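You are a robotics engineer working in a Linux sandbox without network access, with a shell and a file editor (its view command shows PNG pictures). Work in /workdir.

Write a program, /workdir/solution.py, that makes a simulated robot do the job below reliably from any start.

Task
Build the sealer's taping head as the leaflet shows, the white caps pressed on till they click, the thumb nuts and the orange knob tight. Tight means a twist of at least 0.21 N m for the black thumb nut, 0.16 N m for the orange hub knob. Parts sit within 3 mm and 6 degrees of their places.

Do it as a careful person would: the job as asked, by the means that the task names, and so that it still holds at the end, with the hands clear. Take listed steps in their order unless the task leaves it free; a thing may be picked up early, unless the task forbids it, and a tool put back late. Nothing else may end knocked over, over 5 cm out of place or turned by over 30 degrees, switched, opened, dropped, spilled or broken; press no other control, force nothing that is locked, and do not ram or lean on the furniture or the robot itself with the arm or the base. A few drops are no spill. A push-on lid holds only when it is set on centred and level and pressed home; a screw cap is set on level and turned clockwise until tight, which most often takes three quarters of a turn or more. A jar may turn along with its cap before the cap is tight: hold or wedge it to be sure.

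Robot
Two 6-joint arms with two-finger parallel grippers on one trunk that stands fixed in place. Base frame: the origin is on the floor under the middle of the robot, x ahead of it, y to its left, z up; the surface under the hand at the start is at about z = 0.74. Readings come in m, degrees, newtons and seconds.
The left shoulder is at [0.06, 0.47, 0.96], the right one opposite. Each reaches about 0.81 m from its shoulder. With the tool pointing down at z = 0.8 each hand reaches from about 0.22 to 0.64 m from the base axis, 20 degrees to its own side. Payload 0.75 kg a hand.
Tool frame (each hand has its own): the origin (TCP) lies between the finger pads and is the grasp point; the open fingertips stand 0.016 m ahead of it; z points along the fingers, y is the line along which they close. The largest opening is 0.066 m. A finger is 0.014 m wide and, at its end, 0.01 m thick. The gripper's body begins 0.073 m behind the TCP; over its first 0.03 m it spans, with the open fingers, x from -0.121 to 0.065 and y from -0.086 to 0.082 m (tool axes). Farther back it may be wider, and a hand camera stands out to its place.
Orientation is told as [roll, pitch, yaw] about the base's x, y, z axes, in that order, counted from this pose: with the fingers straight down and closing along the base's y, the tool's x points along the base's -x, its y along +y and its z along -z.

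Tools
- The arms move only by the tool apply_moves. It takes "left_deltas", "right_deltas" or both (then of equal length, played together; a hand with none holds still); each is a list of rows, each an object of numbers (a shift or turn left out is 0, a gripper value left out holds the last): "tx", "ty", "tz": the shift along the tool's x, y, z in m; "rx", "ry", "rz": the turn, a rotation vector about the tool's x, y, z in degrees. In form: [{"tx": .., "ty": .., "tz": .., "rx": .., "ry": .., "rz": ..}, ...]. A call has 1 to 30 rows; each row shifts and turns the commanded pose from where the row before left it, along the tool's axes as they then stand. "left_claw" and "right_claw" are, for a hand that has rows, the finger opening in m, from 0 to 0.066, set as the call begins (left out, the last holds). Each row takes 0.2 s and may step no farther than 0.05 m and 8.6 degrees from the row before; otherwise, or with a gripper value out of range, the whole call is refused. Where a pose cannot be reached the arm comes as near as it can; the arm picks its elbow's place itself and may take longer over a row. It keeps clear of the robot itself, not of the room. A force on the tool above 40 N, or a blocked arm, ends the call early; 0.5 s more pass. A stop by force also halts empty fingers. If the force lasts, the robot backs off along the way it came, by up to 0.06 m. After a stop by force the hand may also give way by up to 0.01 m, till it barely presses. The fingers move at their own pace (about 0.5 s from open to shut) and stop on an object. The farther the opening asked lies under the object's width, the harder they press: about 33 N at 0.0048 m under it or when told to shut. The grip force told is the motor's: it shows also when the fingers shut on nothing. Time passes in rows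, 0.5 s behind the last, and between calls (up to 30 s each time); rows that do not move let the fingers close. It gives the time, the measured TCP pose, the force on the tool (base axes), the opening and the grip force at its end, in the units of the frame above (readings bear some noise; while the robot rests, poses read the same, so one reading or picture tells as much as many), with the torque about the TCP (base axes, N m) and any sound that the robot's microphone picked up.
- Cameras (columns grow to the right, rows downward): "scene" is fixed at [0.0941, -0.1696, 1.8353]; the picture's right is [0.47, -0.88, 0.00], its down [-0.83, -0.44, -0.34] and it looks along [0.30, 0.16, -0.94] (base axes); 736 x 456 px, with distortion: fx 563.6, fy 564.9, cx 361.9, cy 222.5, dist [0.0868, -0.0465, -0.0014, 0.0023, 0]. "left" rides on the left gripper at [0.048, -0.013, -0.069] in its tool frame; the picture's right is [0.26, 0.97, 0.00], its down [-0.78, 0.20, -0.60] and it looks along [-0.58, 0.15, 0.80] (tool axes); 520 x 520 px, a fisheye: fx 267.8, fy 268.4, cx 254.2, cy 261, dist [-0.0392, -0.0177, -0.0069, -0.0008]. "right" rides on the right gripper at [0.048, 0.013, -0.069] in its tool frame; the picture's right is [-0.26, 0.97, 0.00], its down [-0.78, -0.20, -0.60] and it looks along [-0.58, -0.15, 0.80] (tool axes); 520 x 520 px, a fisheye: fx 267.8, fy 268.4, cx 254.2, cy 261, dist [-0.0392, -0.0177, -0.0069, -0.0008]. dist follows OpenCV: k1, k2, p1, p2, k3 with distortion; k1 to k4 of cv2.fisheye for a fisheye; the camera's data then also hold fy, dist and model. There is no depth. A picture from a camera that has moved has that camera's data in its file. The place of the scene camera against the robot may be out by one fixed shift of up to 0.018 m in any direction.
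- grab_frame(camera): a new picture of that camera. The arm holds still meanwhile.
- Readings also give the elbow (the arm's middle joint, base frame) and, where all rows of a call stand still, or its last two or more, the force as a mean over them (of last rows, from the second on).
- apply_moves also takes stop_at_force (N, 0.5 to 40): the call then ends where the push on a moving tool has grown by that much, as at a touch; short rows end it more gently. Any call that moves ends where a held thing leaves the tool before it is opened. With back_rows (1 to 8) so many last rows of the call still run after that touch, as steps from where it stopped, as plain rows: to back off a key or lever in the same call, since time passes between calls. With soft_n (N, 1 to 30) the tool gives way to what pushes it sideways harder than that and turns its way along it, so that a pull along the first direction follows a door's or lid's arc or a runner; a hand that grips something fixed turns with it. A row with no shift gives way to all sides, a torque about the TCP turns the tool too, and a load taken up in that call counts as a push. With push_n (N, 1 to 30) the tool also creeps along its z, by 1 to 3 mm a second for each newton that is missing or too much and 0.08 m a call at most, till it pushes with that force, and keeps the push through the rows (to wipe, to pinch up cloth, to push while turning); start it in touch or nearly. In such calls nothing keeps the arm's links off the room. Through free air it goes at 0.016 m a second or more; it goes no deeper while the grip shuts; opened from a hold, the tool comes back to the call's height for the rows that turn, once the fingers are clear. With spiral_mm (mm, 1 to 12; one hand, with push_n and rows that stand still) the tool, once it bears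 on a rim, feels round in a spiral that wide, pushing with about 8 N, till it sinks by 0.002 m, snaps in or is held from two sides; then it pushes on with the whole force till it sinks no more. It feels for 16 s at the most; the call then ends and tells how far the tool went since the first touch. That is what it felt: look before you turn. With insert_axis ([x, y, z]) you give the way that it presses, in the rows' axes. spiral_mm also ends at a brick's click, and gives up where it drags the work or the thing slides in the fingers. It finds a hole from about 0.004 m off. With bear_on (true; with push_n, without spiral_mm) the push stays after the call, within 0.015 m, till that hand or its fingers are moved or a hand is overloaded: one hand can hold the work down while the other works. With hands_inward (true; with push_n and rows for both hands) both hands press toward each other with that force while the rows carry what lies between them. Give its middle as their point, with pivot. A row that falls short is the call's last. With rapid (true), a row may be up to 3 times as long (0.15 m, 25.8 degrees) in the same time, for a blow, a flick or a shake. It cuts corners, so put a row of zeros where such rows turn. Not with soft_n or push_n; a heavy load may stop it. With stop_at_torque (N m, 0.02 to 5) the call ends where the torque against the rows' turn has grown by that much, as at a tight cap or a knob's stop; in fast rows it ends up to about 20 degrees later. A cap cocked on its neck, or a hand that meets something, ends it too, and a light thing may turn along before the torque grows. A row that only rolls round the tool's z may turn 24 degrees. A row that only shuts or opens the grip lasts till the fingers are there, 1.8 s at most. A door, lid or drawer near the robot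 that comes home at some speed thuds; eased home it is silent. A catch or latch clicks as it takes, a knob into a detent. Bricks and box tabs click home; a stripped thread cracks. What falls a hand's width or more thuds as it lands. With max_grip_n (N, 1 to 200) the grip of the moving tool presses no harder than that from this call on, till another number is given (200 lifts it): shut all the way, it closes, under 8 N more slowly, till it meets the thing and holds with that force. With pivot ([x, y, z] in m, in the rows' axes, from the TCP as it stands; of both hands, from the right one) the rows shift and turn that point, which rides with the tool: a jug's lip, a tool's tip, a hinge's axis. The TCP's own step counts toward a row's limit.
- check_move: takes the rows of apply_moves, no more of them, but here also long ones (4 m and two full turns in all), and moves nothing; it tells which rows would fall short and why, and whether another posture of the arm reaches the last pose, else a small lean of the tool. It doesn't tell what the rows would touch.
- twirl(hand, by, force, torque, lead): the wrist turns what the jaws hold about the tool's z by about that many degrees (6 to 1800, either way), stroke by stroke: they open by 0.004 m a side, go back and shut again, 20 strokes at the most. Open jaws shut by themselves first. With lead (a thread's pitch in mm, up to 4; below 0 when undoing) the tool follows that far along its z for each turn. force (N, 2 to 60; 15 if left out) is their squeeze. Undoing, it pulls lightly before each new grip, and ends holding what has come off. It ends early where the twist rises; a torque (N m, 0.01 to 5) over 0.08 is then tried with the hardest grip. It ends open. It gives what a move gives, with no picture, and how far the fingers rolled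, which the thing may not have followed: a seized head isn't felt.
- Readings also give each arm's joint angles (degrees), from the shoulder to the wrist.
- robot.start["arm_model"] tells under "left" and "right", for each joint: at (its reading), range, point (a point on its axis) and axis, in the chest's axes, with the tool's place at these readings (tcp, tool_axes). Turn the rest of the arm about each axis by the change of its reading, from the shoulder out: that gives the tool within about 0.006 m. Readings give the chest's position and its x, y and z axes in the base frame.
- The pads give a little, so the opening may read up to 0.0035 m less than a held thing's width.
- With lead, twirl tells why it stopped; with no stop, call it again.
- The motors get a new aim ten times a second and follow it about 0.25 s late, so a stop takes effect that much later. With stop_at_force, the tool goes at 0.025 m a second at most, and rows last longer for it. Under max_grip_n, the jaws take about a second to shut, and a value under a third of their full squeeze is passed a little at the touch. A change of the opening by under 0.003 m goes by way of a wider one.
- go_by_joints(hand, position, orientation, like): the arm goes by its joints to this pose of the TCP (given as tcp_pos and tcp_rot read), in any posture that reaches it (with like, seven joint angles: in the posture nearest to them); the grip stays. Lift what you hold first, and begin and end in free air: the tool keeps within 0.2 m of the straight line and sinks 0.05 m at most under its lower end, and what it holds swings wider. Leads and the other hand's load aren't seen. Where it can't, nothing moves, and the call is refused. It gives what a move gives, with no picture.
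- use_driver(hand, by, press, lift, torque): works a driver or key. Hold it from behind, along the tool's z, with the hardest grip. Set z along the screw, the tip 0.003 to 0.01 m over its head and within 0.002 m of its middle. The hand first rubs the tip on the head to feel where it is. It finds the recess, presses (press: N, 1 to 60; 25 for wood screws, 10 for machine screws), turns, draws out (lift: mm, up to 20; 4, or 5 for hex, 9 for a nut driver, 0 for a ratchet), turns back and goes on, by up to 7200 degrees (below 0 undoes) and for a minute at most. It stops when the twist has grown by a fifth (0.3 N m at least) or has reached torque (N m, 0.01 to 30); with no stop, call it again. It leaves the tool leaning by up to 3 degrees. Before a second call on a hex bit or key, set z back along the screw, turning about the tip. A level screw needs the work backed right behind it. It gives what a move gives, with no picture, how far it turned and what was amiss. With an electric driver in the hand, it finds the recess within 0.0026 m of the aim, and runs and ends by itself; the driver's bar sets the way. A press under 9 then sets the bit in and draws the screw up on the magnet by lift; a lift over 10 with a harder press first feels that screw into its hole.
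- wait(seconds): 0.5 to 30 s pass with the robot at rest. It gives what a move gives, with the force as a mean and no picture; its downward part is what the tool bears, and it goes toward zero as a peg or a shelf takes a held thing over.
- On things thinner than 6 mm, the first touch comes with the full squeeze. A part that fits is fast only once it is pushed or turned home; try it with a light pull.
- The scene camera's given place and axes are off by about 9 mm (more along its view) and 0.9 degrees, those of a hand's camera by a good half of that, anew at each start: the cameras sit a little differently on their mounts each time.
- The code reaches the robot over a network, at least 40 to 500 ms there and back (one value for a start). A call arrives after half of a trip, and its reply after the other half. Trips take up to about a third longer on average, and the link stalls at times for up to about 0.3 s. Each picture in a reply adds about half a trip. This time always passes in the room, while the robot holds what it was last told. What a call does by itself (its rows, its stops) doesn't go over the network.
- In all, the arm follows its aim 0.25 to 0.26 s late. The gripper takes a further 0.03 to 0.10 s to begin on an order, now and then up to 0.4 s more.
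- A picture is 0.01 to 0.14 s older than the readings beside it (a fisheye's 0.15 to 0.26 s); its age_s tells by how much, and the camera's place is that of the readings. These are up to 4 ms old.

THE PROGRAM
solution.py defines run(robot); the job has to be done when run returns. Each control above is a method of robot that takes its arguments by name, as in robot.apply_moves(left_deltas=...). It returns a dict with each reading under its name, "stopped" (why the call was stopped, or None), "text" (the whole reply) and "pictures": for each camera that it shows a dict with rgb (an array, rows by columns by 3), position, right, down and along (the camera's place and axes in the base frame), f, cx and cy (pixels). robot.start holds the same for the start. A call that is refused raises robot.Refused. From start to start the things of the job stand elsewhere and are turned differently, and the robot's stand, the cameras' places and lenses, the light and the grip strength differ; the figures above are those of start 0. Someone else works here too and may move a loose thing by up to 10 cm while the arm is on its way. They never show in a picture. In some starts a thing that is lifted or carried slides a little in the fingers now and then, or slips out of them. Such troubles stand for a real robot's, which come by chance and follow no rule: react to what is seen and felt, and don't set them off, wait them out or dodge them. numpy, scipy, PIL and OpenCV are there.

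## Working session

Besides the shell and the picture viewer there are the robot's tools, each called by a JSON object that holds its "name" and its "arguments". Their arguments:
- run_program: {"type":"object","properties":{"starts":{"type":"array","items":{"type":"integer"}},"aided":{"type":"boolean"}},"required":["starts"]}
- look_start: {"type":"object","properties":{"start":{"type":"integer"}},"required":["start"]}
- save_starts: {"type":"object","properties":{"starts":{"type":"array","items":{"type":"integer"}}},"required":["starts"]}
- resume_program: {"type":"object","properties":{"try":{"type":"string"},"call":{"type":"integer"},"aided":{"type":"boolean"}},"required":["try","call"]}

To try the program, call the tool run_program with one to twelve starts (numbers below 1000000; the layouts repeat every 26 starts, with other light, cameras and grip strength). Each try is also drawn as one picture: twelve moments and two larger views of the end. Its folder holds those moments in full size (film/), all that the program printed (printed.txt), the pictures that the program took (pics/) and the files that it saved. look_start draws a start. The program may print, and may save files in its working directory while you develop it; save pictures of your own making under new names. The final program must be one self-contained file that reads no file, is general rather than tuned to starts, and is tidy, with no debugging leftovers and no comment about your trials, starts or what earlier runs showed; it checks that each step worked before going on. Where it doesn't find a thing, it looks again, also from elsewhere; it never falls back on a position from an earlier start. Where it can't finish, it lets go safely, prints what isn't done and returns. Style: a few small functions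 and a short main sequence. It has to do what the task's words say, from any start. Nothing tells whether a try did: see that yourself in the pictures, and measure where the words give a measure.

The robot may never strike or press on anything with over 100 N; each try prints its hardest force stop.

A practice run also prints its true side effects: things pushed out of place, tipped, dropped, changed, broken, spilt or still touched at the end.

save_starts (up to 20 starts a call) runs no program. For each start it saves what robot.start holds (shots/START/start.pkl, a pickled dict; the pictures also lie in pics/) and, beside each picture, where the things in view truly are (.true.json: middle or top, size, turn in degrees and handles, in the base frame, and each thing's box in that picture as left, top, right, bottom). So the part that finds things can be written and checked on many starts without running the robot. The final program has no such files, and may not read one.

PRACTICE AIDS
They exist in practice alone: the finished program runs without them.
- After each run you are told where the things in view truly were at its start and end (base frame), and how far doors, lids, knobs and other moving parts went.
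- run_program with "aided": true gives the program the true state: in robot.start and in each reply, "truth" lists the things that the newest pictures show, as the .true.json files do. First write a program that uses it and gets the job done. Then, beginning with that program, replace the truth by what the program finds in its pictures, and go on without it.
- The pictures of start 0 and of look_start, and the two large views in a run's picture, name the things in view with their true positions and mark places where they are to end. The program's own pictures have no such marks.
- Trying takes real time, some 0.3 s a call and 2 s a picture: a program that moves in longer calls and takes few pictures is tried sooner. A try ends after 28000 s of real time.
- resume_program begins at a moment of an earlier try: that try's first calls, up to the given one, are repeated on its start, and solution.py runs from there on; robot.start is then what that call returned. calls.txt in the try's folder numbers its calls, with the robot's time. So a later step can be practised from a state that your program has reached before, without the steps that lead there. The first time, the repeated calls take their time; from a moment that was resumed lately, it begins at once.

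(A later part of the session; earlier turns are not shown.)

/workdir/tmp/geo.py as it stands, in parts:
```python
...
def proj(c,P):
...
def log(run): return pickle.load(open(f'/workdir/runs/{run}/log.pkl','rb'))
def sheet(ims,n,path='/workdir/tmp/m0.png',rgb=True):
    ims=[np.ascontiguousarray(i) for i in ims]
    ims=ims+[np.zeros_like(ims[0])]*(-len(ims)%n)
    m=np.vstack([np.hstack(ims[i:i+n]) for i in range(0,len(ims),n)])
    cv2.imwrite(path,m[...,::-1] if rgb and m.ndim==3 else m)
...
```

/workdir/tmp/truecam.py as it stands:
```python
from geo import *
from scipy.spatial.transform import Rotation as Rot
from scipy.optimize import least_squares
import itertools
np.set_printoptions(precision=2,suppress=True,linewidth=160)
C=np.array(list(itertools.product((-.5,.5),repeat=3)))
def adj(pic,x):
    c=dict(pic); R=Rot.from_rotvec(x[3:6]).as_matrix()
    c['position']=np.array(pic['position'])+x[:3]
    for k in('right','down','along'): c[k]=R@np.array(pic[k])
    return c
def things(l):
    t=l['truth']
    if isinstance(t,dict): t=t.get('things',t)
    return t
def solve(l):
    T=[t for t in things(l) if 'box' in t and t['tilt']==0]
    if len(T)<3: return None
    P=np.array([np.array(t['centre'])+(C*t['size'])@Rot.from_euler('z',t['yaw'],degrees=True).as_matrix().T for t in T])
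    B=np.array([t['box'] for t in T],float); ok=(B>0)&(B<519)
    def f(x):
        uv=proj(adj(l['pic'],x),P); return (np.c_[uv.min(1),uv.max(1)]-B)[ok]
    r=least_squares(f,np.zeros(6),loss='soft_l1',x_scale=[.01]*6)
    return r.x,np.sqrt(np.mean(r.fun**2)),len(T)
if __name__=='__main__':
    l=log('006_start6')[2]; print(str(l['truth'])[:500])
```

{"name": "run_program", "arguments": {"starts": [2,0,27]}}

```text
start 2: the program ran to its end; ended at 38 s after 33 calls; force stops 0; side effects: none; picture: runs/008_start2/film.png
truly, at the start (base frame, m): black swing arm middle [0.326, 0.337, 0.773], turned 19.0 degrees; red rubber roller middle [0.533, 0.158, 0.765], turned 82.0 degrees; blue swing arm middle [0.285, 0.137, 0.773], turned -44.0 degrees; black rubber roller middle [0.304, -0.415, 0.765], turned 113.0 degrees; link bar middle [0.48, 0.418, 0.76], turned -10.0 degrees; white guide roller middle [0.628, -0.187, 0.767], turned 98.0 degrees; knurled brass roller middle [0.282, -0.003, 0.767], turned -144.0 degrees; white guide roller middle [0.39, -0.264, 0.777], turned -33.0 degrees; spacer tube middle [0.293, -0.148, 0.78], turned -166.0 degrees; spacer tube middle [0.633, -0.313, 0.77], turned -149.0 degrees; spacer tube middle [0.335, -0.308, 0.78], turned 168.0 degrees; yellow cover plate middle [0.488, 0.556, 0.773], turned 17.0 degrees; tape hub middle [0.481, -0.038, 0.773], turned 41.0 degrees; small tape roll middle [0.535, 0.292, 0.764], turned -33.0 degrees; axle cap middle [0.287, 0.054, 0.747], turned 156.0 degrees; axle cap middle [0.403, -0.215, 0.757], turned 153.0 degrees
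truly, at the end (base frame, m): black swing arm middle [0.326, 0.337, 0.773], turned 19.0 degrees; red rubber roller middle [0.533, 0.158, 0.765], turned 82.0 degrees; blue swing arm middle [0.285, 0.137, 0.773], turned -44.0 degrees; black rubber roller middle [0.304, -0.415, 0.765], turned 113.0 degrees; link bar middle [0.48, 0.418, 0.76], turned -10.0 degrees; white guide roller middle [0.628, -0.187, 0.767], turned 98.0 degrees; knurled brass roller middle [0.282, -0.003, 0.767], turned -144.0 degrees; white guide roller middle [0.39, -0.264, 0.777], turned -33.0 degrees; spacer tube middle [0.293, -0.148, 0.78], turned -166.0 degrees; spacer tube middle [0.633, -0.313, 0.77], turned -149.0 degrees; spacer tube middle [0.335, -0.308, 0.78], turned 168.0 degrees; yellow cover plate middle [0.488, 0.556, 0.773], turned 17.0 degrees; tape hub middle [0.481, -0.038, 0.773], turned 41.0 degrees; small tape roll middle [0.535, 0.292, 0.764], turned -33.0 degrees; axle cap middle [0.287, 0.054, 0.747], turned 156.0 degrees; axle cap middle [0.403, -0.215, 0.757], turned 153.0 degrees
0.0658 0.1
0.0502 0.0
0.0297 0.1
0.016 0.2
0.0003 16.6

start 0: the program ran to its end; ended at 79 s after 82 calls; force stops 0; side effects: none; picture: runs/008_start0/film.png
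truly, at the start (base frame, m): black swing arm middle [0.431, 0.262, 0.773], turned -6.0 degrees; red rubber roller middle [0.364, -0.282, 0.775], turned -178.0 degrees; blue swing arm middle [0.608, 0.241, 0.773], turned -1.0 degrees; black rubber roller middle [0.463, -0.461, 0.765], turned 17.0 degrees; link bar middle [0.476, 0.342, 0.76], turned -4.0 degrees; white guide roller middle [0.419, -0.364, 0.777], turned 73.0 degrees; knurled brass roller middle [0.734, -0.269, 0.767], turned -71.0 degrees; white guide roller middle [0.463, -0.315, 0.777], turned 57.0 degrees; spacer tube middle [0.364, -0.15, 0.77], turned 67.0 degrees; spacer tube middle [0.346, -0.101, 0.77], turned -9.0 degrees; spacer tube middle [0.495, -0.258, 0.78], turned -76.0 degrees; yellow cover plate middle [0.521, 0.487, 0.773], turned 11.0 degrees; tape hub middle [0.603, -0.056, 0.773], turned -168.0 degrees; small tape roll middle [0.56, 0.132, 0.764], turned 76.0 degrees; axle cap middle [0.604, 0.026, 0.747], turned -153.0 degrees; axle cap middle [0.657, -0.151, 0.747], turned 122.0 degrees
truly, at the end (base frame, m): black swing arm middle [0.431, 0.262, 0.773], turned -6.0 degrees; red rubber roller middle [0.364, -0.282, 0.775], turned -178.0 degrees; blue swing arm middle [0.608, 0.241, 0.773], turned -1.0 degrees; black rubber roller middle [0.463, -0.461, 0.765], turned 17.0 degrees; link bar middle [0.476, 0.342, 0.76], turned -4.0 degrees; white guide roller middle [0.419, -0.364, 0.777], turned 73.0 degrees; knurled brass roller middle [0.734, -0.269, 0.767], turned -71.0 degrees; white guide roller middle [0.463, -0.315, 0.777], turned 57.0 degrees; spacer tube middle [0.364, -0.15, 0.77], turned 67.0 degrees; spacer tube middle [0.346, -0.101, 0.77], turned -9.0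 degrees; spacer tube middle [0.495, -0.258, 0.78], turned -76.0 degrees; yellow cover plate middle [0.521, 0.487, 0.773], turned 11.0 degrees; tape hub middle [0.603, -0.056, 0.773], turned -168.0 degrees; small tape roll middle [0.56, 0.132, 0.764], turned 76.0 degrees; axle cap middle [0.604, 0.026, 0.747], turned -153.0 degrees; axle cap middle [0.657, -0.151, 0.747], turned 122.0 degrees

start 27: the program ran to its end; ended at 91 s after 82 calls; force stops 0; side effects: none; picture: runs/008_start27/film.png
truly, at the start (base frame, m): black swing arm middle [0.317, 0.085, 0.773], turned 69.0 degrees; red rubber roller middle [0.424, -0.219, 0.775], turned -76.0 degrees; blue swing arm middle [0.552, 0.272, 0.773], turned 31.0 degrees; black rubber roller middle [0.334, -0.46, 0.765], turned 30.0 degrees; link bar middle [0.524, 0.366, 0.76], turned 4.0 degrees; white guide roller middle [0.324, -0.078, 0.767], turned -21.0 degrees; knurled brass roller middle [0.339, -0.258, 0.777], turned 44.0 degrees; white guide roller middle [0.502, -0.415, 0.767], turned -41.0 degrees; spacer tube middle [0.564, -0.303, 0.78], turned -170.0 degrees; spacer tube middle [0.656, -0.105, 0.77], turned 70.0 degrees; spacer tube middle [0.423, -0.294, 0.78], turned 139.0 degrees; yellow cover plate middle [0.54, 0.505, 0.773], turned 16.0 degrees; tape hub middle [0.563, -0.077, 0.773], turned -152.0 degrees; small tape roll middle [0.544, 0.135, 0.764], turned -109.0 degrees; axle cap middle [0.445, -0.361, 0.757], turned 102.0 degrees; axle cap middle [0.607, -0.177, 0.757], turned -15.0 degrees
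truly, at the end (base frame, m): black swing arm middle [0.317, 0.085, 0.773], turned 69.0 degrees; red rubber roller middle [0.424, -0.219, 0.775], turned -76.0 degrees; blue swing arm middle [0.552, 0.272, 0.773], turned 31.0 degrees; black rubber roller middle [0.334, -0.46, 0.765], turned 30.0 degrees; link bar middle [0.524, 0.366, 0.76], turned 4.0 degrees; white guide roller middle [0.324, -0.078, 0.767], turned -21.0 degrees; knurled brass roller middle [0.339, -0.258, 0.777], turned 44.0 degrees; white guide roller middle [0.502, -0.415, 0.767], turned -41.0 degrees; spacer tube middle [0.564, -0.303, 0.78], turned -170.0 degrees; spacer tube middle [0.656, -0.105, 0.77], turned 70.0 degrees; spacer tube middle [0.423, -0.294, 0.78], turned 139.0 degrees; yellow cover plate middle [0.54, 0.505, 0.773], turned 16.0 degrees; tape hub middle [0.563, -0.077, 0.773], turned -152.0 degrees; small tape roll middle [0.544, 0.135, 0.764], turned -109.0 degrees; axle cap middle [0.445, -0.361, 0.757], turned 102.0 degrees; axle cap middle [0.607, -0.177, 0.757], turned -15.0 degrees
```

```bash
cd /workdir/tmp; python3 -c "
from geo import *
np.set_printoptions(precision=2,suppress=True,linewidth=200)
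L=log('008_start2')
sheet([L[i]['pic']['rgb'][::-1,::-1] for i in (0,1,2,3,4,5,9,11,13)],3)
for s in (0,27):
  rec=pickle.load(open(f'../runs/008_start{s}/rec.pkl','rb'))
  for k in range(3):
    r=rec[k*26:k*26+26]
    E=np.array([(x[2]-x[1])*[1,-1,0,1,1,1,1] for x in r])
    if s==0 and k!=1: print(r[0][0],r[0][1]);print(E[:,[0,1,3,4,5,6]].T)
    else: print(r[0][0],'up',E[[3,22,23]].mean(0),'down',E[[14,15,24]].mean(0))
"
```

```text
right [52.33 36.84  0.   60.1   2.   85.06 22.33]
[[-0.17 -0.06 -0.14 -0.11  0.28  0.17  0.23  0.13  0.15  0.31  0.19  0.26  0.12  0.16  0.29  0.08 -0.05 -0.2  -0.17 -0.22 -0.32 -0.26 -0.14 -0.04  0.1  -0.12]
 [-1.63 -1.73 -1.68 -1.86 -1.18 -0.73 -0.35  0.03  0.43  0.52  0.64  0.53  0.46  0.19  0.16  0.25 -0.31 -0.8  -1.21 -1.6  -1.54 -1.73 -1.88 -1.54  0.24 -2.44]
 [-0.55 -0.42 -0.44 -0.72  0.08  0.21  0.12  0.17  0.14  0.22  0.29  0.48  0.31 -0.24 -0.35 -0.24 -0.44 -0.63 -0.23 -0.46 -0.14 -0.48 -0.58 -0.45 -0.17 -1.9 ]
 [-0.26 -0.46 -0.2  -0.41  0.05  0.21  0.1   0.18  0.28 -0.01  0.19  0.08  0.34  0.29  0.08  0.28 -0.19  0.05 -0.27 -0.29 -0.05  0.02 -0.2  -0.24  0.3  -0.13]
 [-0.43 -0.   -0.1   0.01  0.31  0.26  0.48  0.48  0.57  0.61  0.29  0.46  0.26  0.57  0.88  0.74  0.16  0.09 -0.29 -0.14  0.04 -0.17  0.27  0.24  0.79  0.58]
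 [-0.26 -0.17 -0.28 -0.34  0.14  0.05  0.26  0.29  0.35  0.57  0.07  0.19  0.18  0.28  0.36  0.25  0.01 -0.23 -0.21 -0.31 -0.49 -0.48  0.01 -0.03  0.24 -0.41]]
right up [-0.14 -0.81  0.   -0.25  0.46 -0.37 -0.46] down [ 0.04  0.81  0.    0.7   1.13  0.23 -0.42]
left [42.04 39.75  0.   61.82  1.97 45.43  2.05]
[[-0.01  0.   -0.12 -0.11  0.23  0.17  0.26  0.14  0.09  0.07  0.14  0.11  0.07  0.11  0.13  0.04 -0.11 -0.18 -0.05 -0.15 -0.07 -0.08 -0.04 -0.1   0.15 -0.16]
 [-1.79 -2.29 -2.48 -2.3  -1.8  -1.36 -1.   -0.55 -0.12  0.12  0.52  0.34  0.16  0.45  0.37  0.06 -0.56 -0.95 -1.38 -1.76 -2.09 -2.48 -2.39 -2.09  0.38 -2.73]
 [-0.69 -1.13 -1.02 -0.51 -0.03  0.35  0.08 -0.15 -0.62 -0.46  0.17  0.06 -0.2   0.31  0.14 -0.53 -1.06 -0.75 -0.71 -0.6  -0.85 -1.03 -0.61 -0.15  0.53 -1.07]
 [-0.23 -0.43 -0.02 -0.06 -0.01  0.1  -0.16  0.17  0.04  0.29  0.15  0.17  0.32  0.29  0.24  0.29 -0.44 -0.2  -0.5  -0.24 -0.32 -0.09 -0.32 -0.56  0.61 -0.14]
 [ 0.09  0.48  0.52  0.16  0.63  0.25  0.62  0.93  0.97  0.97  0.45  0.48  0.74  0.3   0.48  0.92  0.25 -0.01  0.22  0.04  0.46  0.43 -0.03 -0.54  0.45  0.34]
 [-0.1  -0.05 -0.14 -0.1   0.22  0.2   0.42  0.23  0.27  0.16  0.17  0.08  0.07  0.1   0.18  0.09  0.11 -0.02  0.09 -0.13 -0.01 -0.27 -0.16 -0.15 -0.06 -0.37]]
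right up [-0.27 -1.86  0.   -0.47  0.01 -0.16 -0.32] down [ 0.11  0.05  0.   -0.41  0.45  0.92  0.17]
right up [-0.32 -0.82  0.   -0.14  0.66 -0.32 -0.66] down [ 0.04  0.6   0.    0.52  1.21  0.56 -0.53]
left up [-0.13 -2.11  0.   -0.45  0.11 -0.13 -0.24] down [ 0.05  0.36  0.    0.13  0.92  0.46 -0.41]
```

View /workdir/tmp/m0.png

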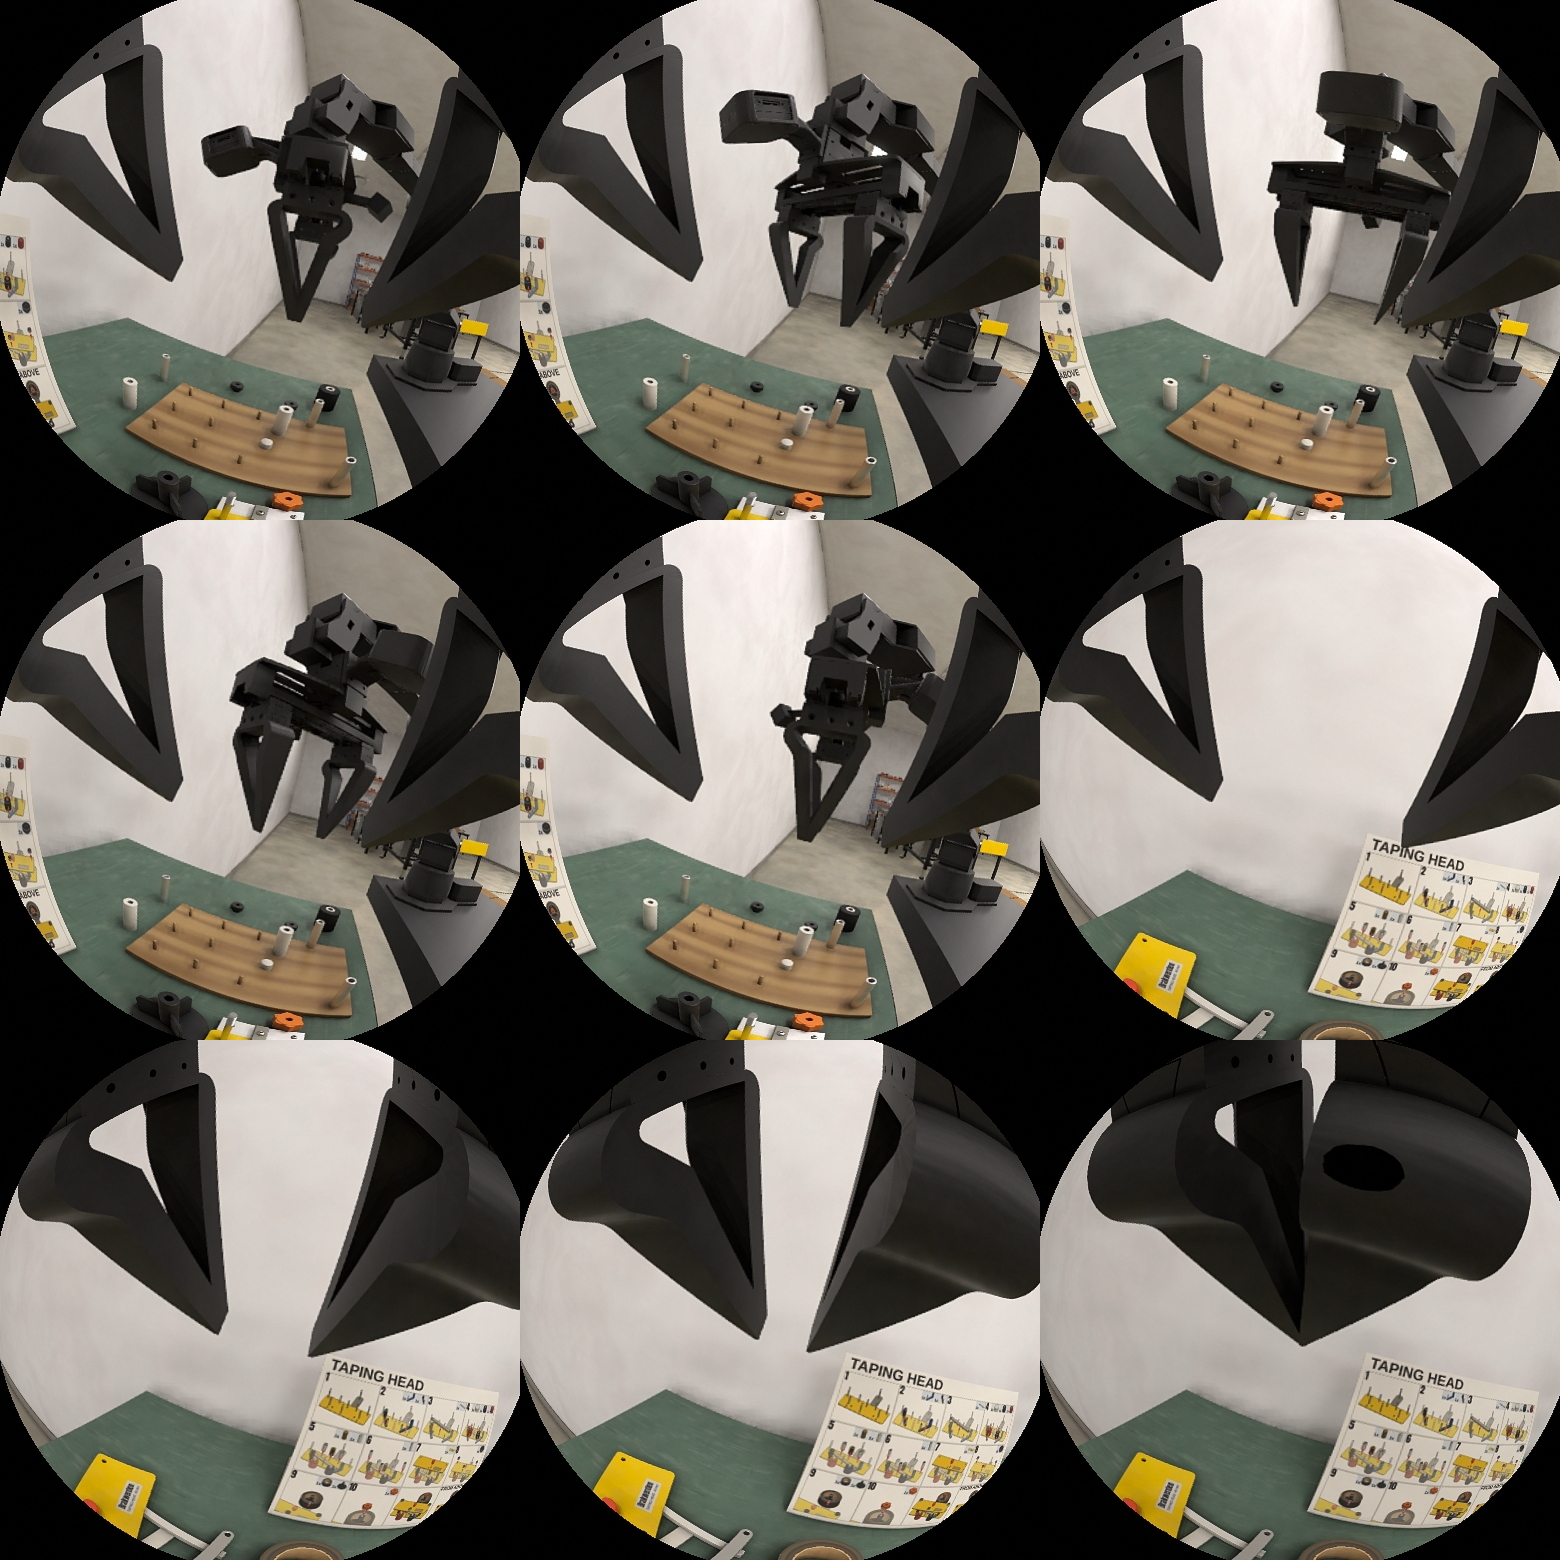

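```bash
cd /workdir
cd tmp; python3 -c "
from geo import *
import colorsys
np.set_printoptions(precision=2,suppress=True,linewidth=200)
# colour statistics: log-chroma histograms after normalising by the table
ims=[]
for s in range(12):
  L=log(f'006_start{s}'); H=np.zeros((300,400))
  o=[]
  for i in (3,4,8,9,10,11):
    im=cv2.GaussianBlur(L[i]['pic']['rgb'],(0,0),0.8)[20:330].astype(np.float32)+2
    lg=np.log(im); a=lg[...,0]-lg[...,1]; b=lg[...,2]-lg[...,1]
    m=(a<-0.1)&(a>-0.6)&(b<0.05)&(b>-0.4)&(im[...,1]>40)
    ref=np.median(im[m],0); o.append(ref)
  print(s,np.array(o).astype(int).ravel())
"
```

```text
0 [ 75  95  84  67  85  75 104 127 111  90 110  95 100 121 105  98 120 104]
1 [ 95 109  89 101 116  94 121 143 121 104 124 104 100 119 100 115 138 115]
2 [ 77  90  78  88 102  88  91 103  88 102 116  99  98 113  95  96 110  93]
3 [100 118  98  87 102  84 121 142 121  98 116  98 102 120 102 113 134 113]
4 [102 117  97  93 107  89  86  99  85  81  93  80  77  90  76  84  96  82]
5 [102 117  92  93 107  84 105 118  91 112 126  98 102 114  88 106 120  93]
6 [ 90 110  95  85 103  90  96 115 101 101 120 106  97 116 102 113 135 120]
7 [83 97 82 77 91 77 85 97 80 78 89 73 79 91 75 79 91 75]
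8 [118 143 124 106 129 111  76  90  78  76  91  79  66  79  68  83  99  86]
9 [127 151 129 116 137 116  88  99  82  86  97  80  79  90  74  84  94  78]
10 [104 132 118  94 118 106  78  94  80  75  91  77  73  89  75  80  96  82]
11 [103 128 112  95 117 103  96 117 109  96 117 108  90 111 103  94 116 107]
```

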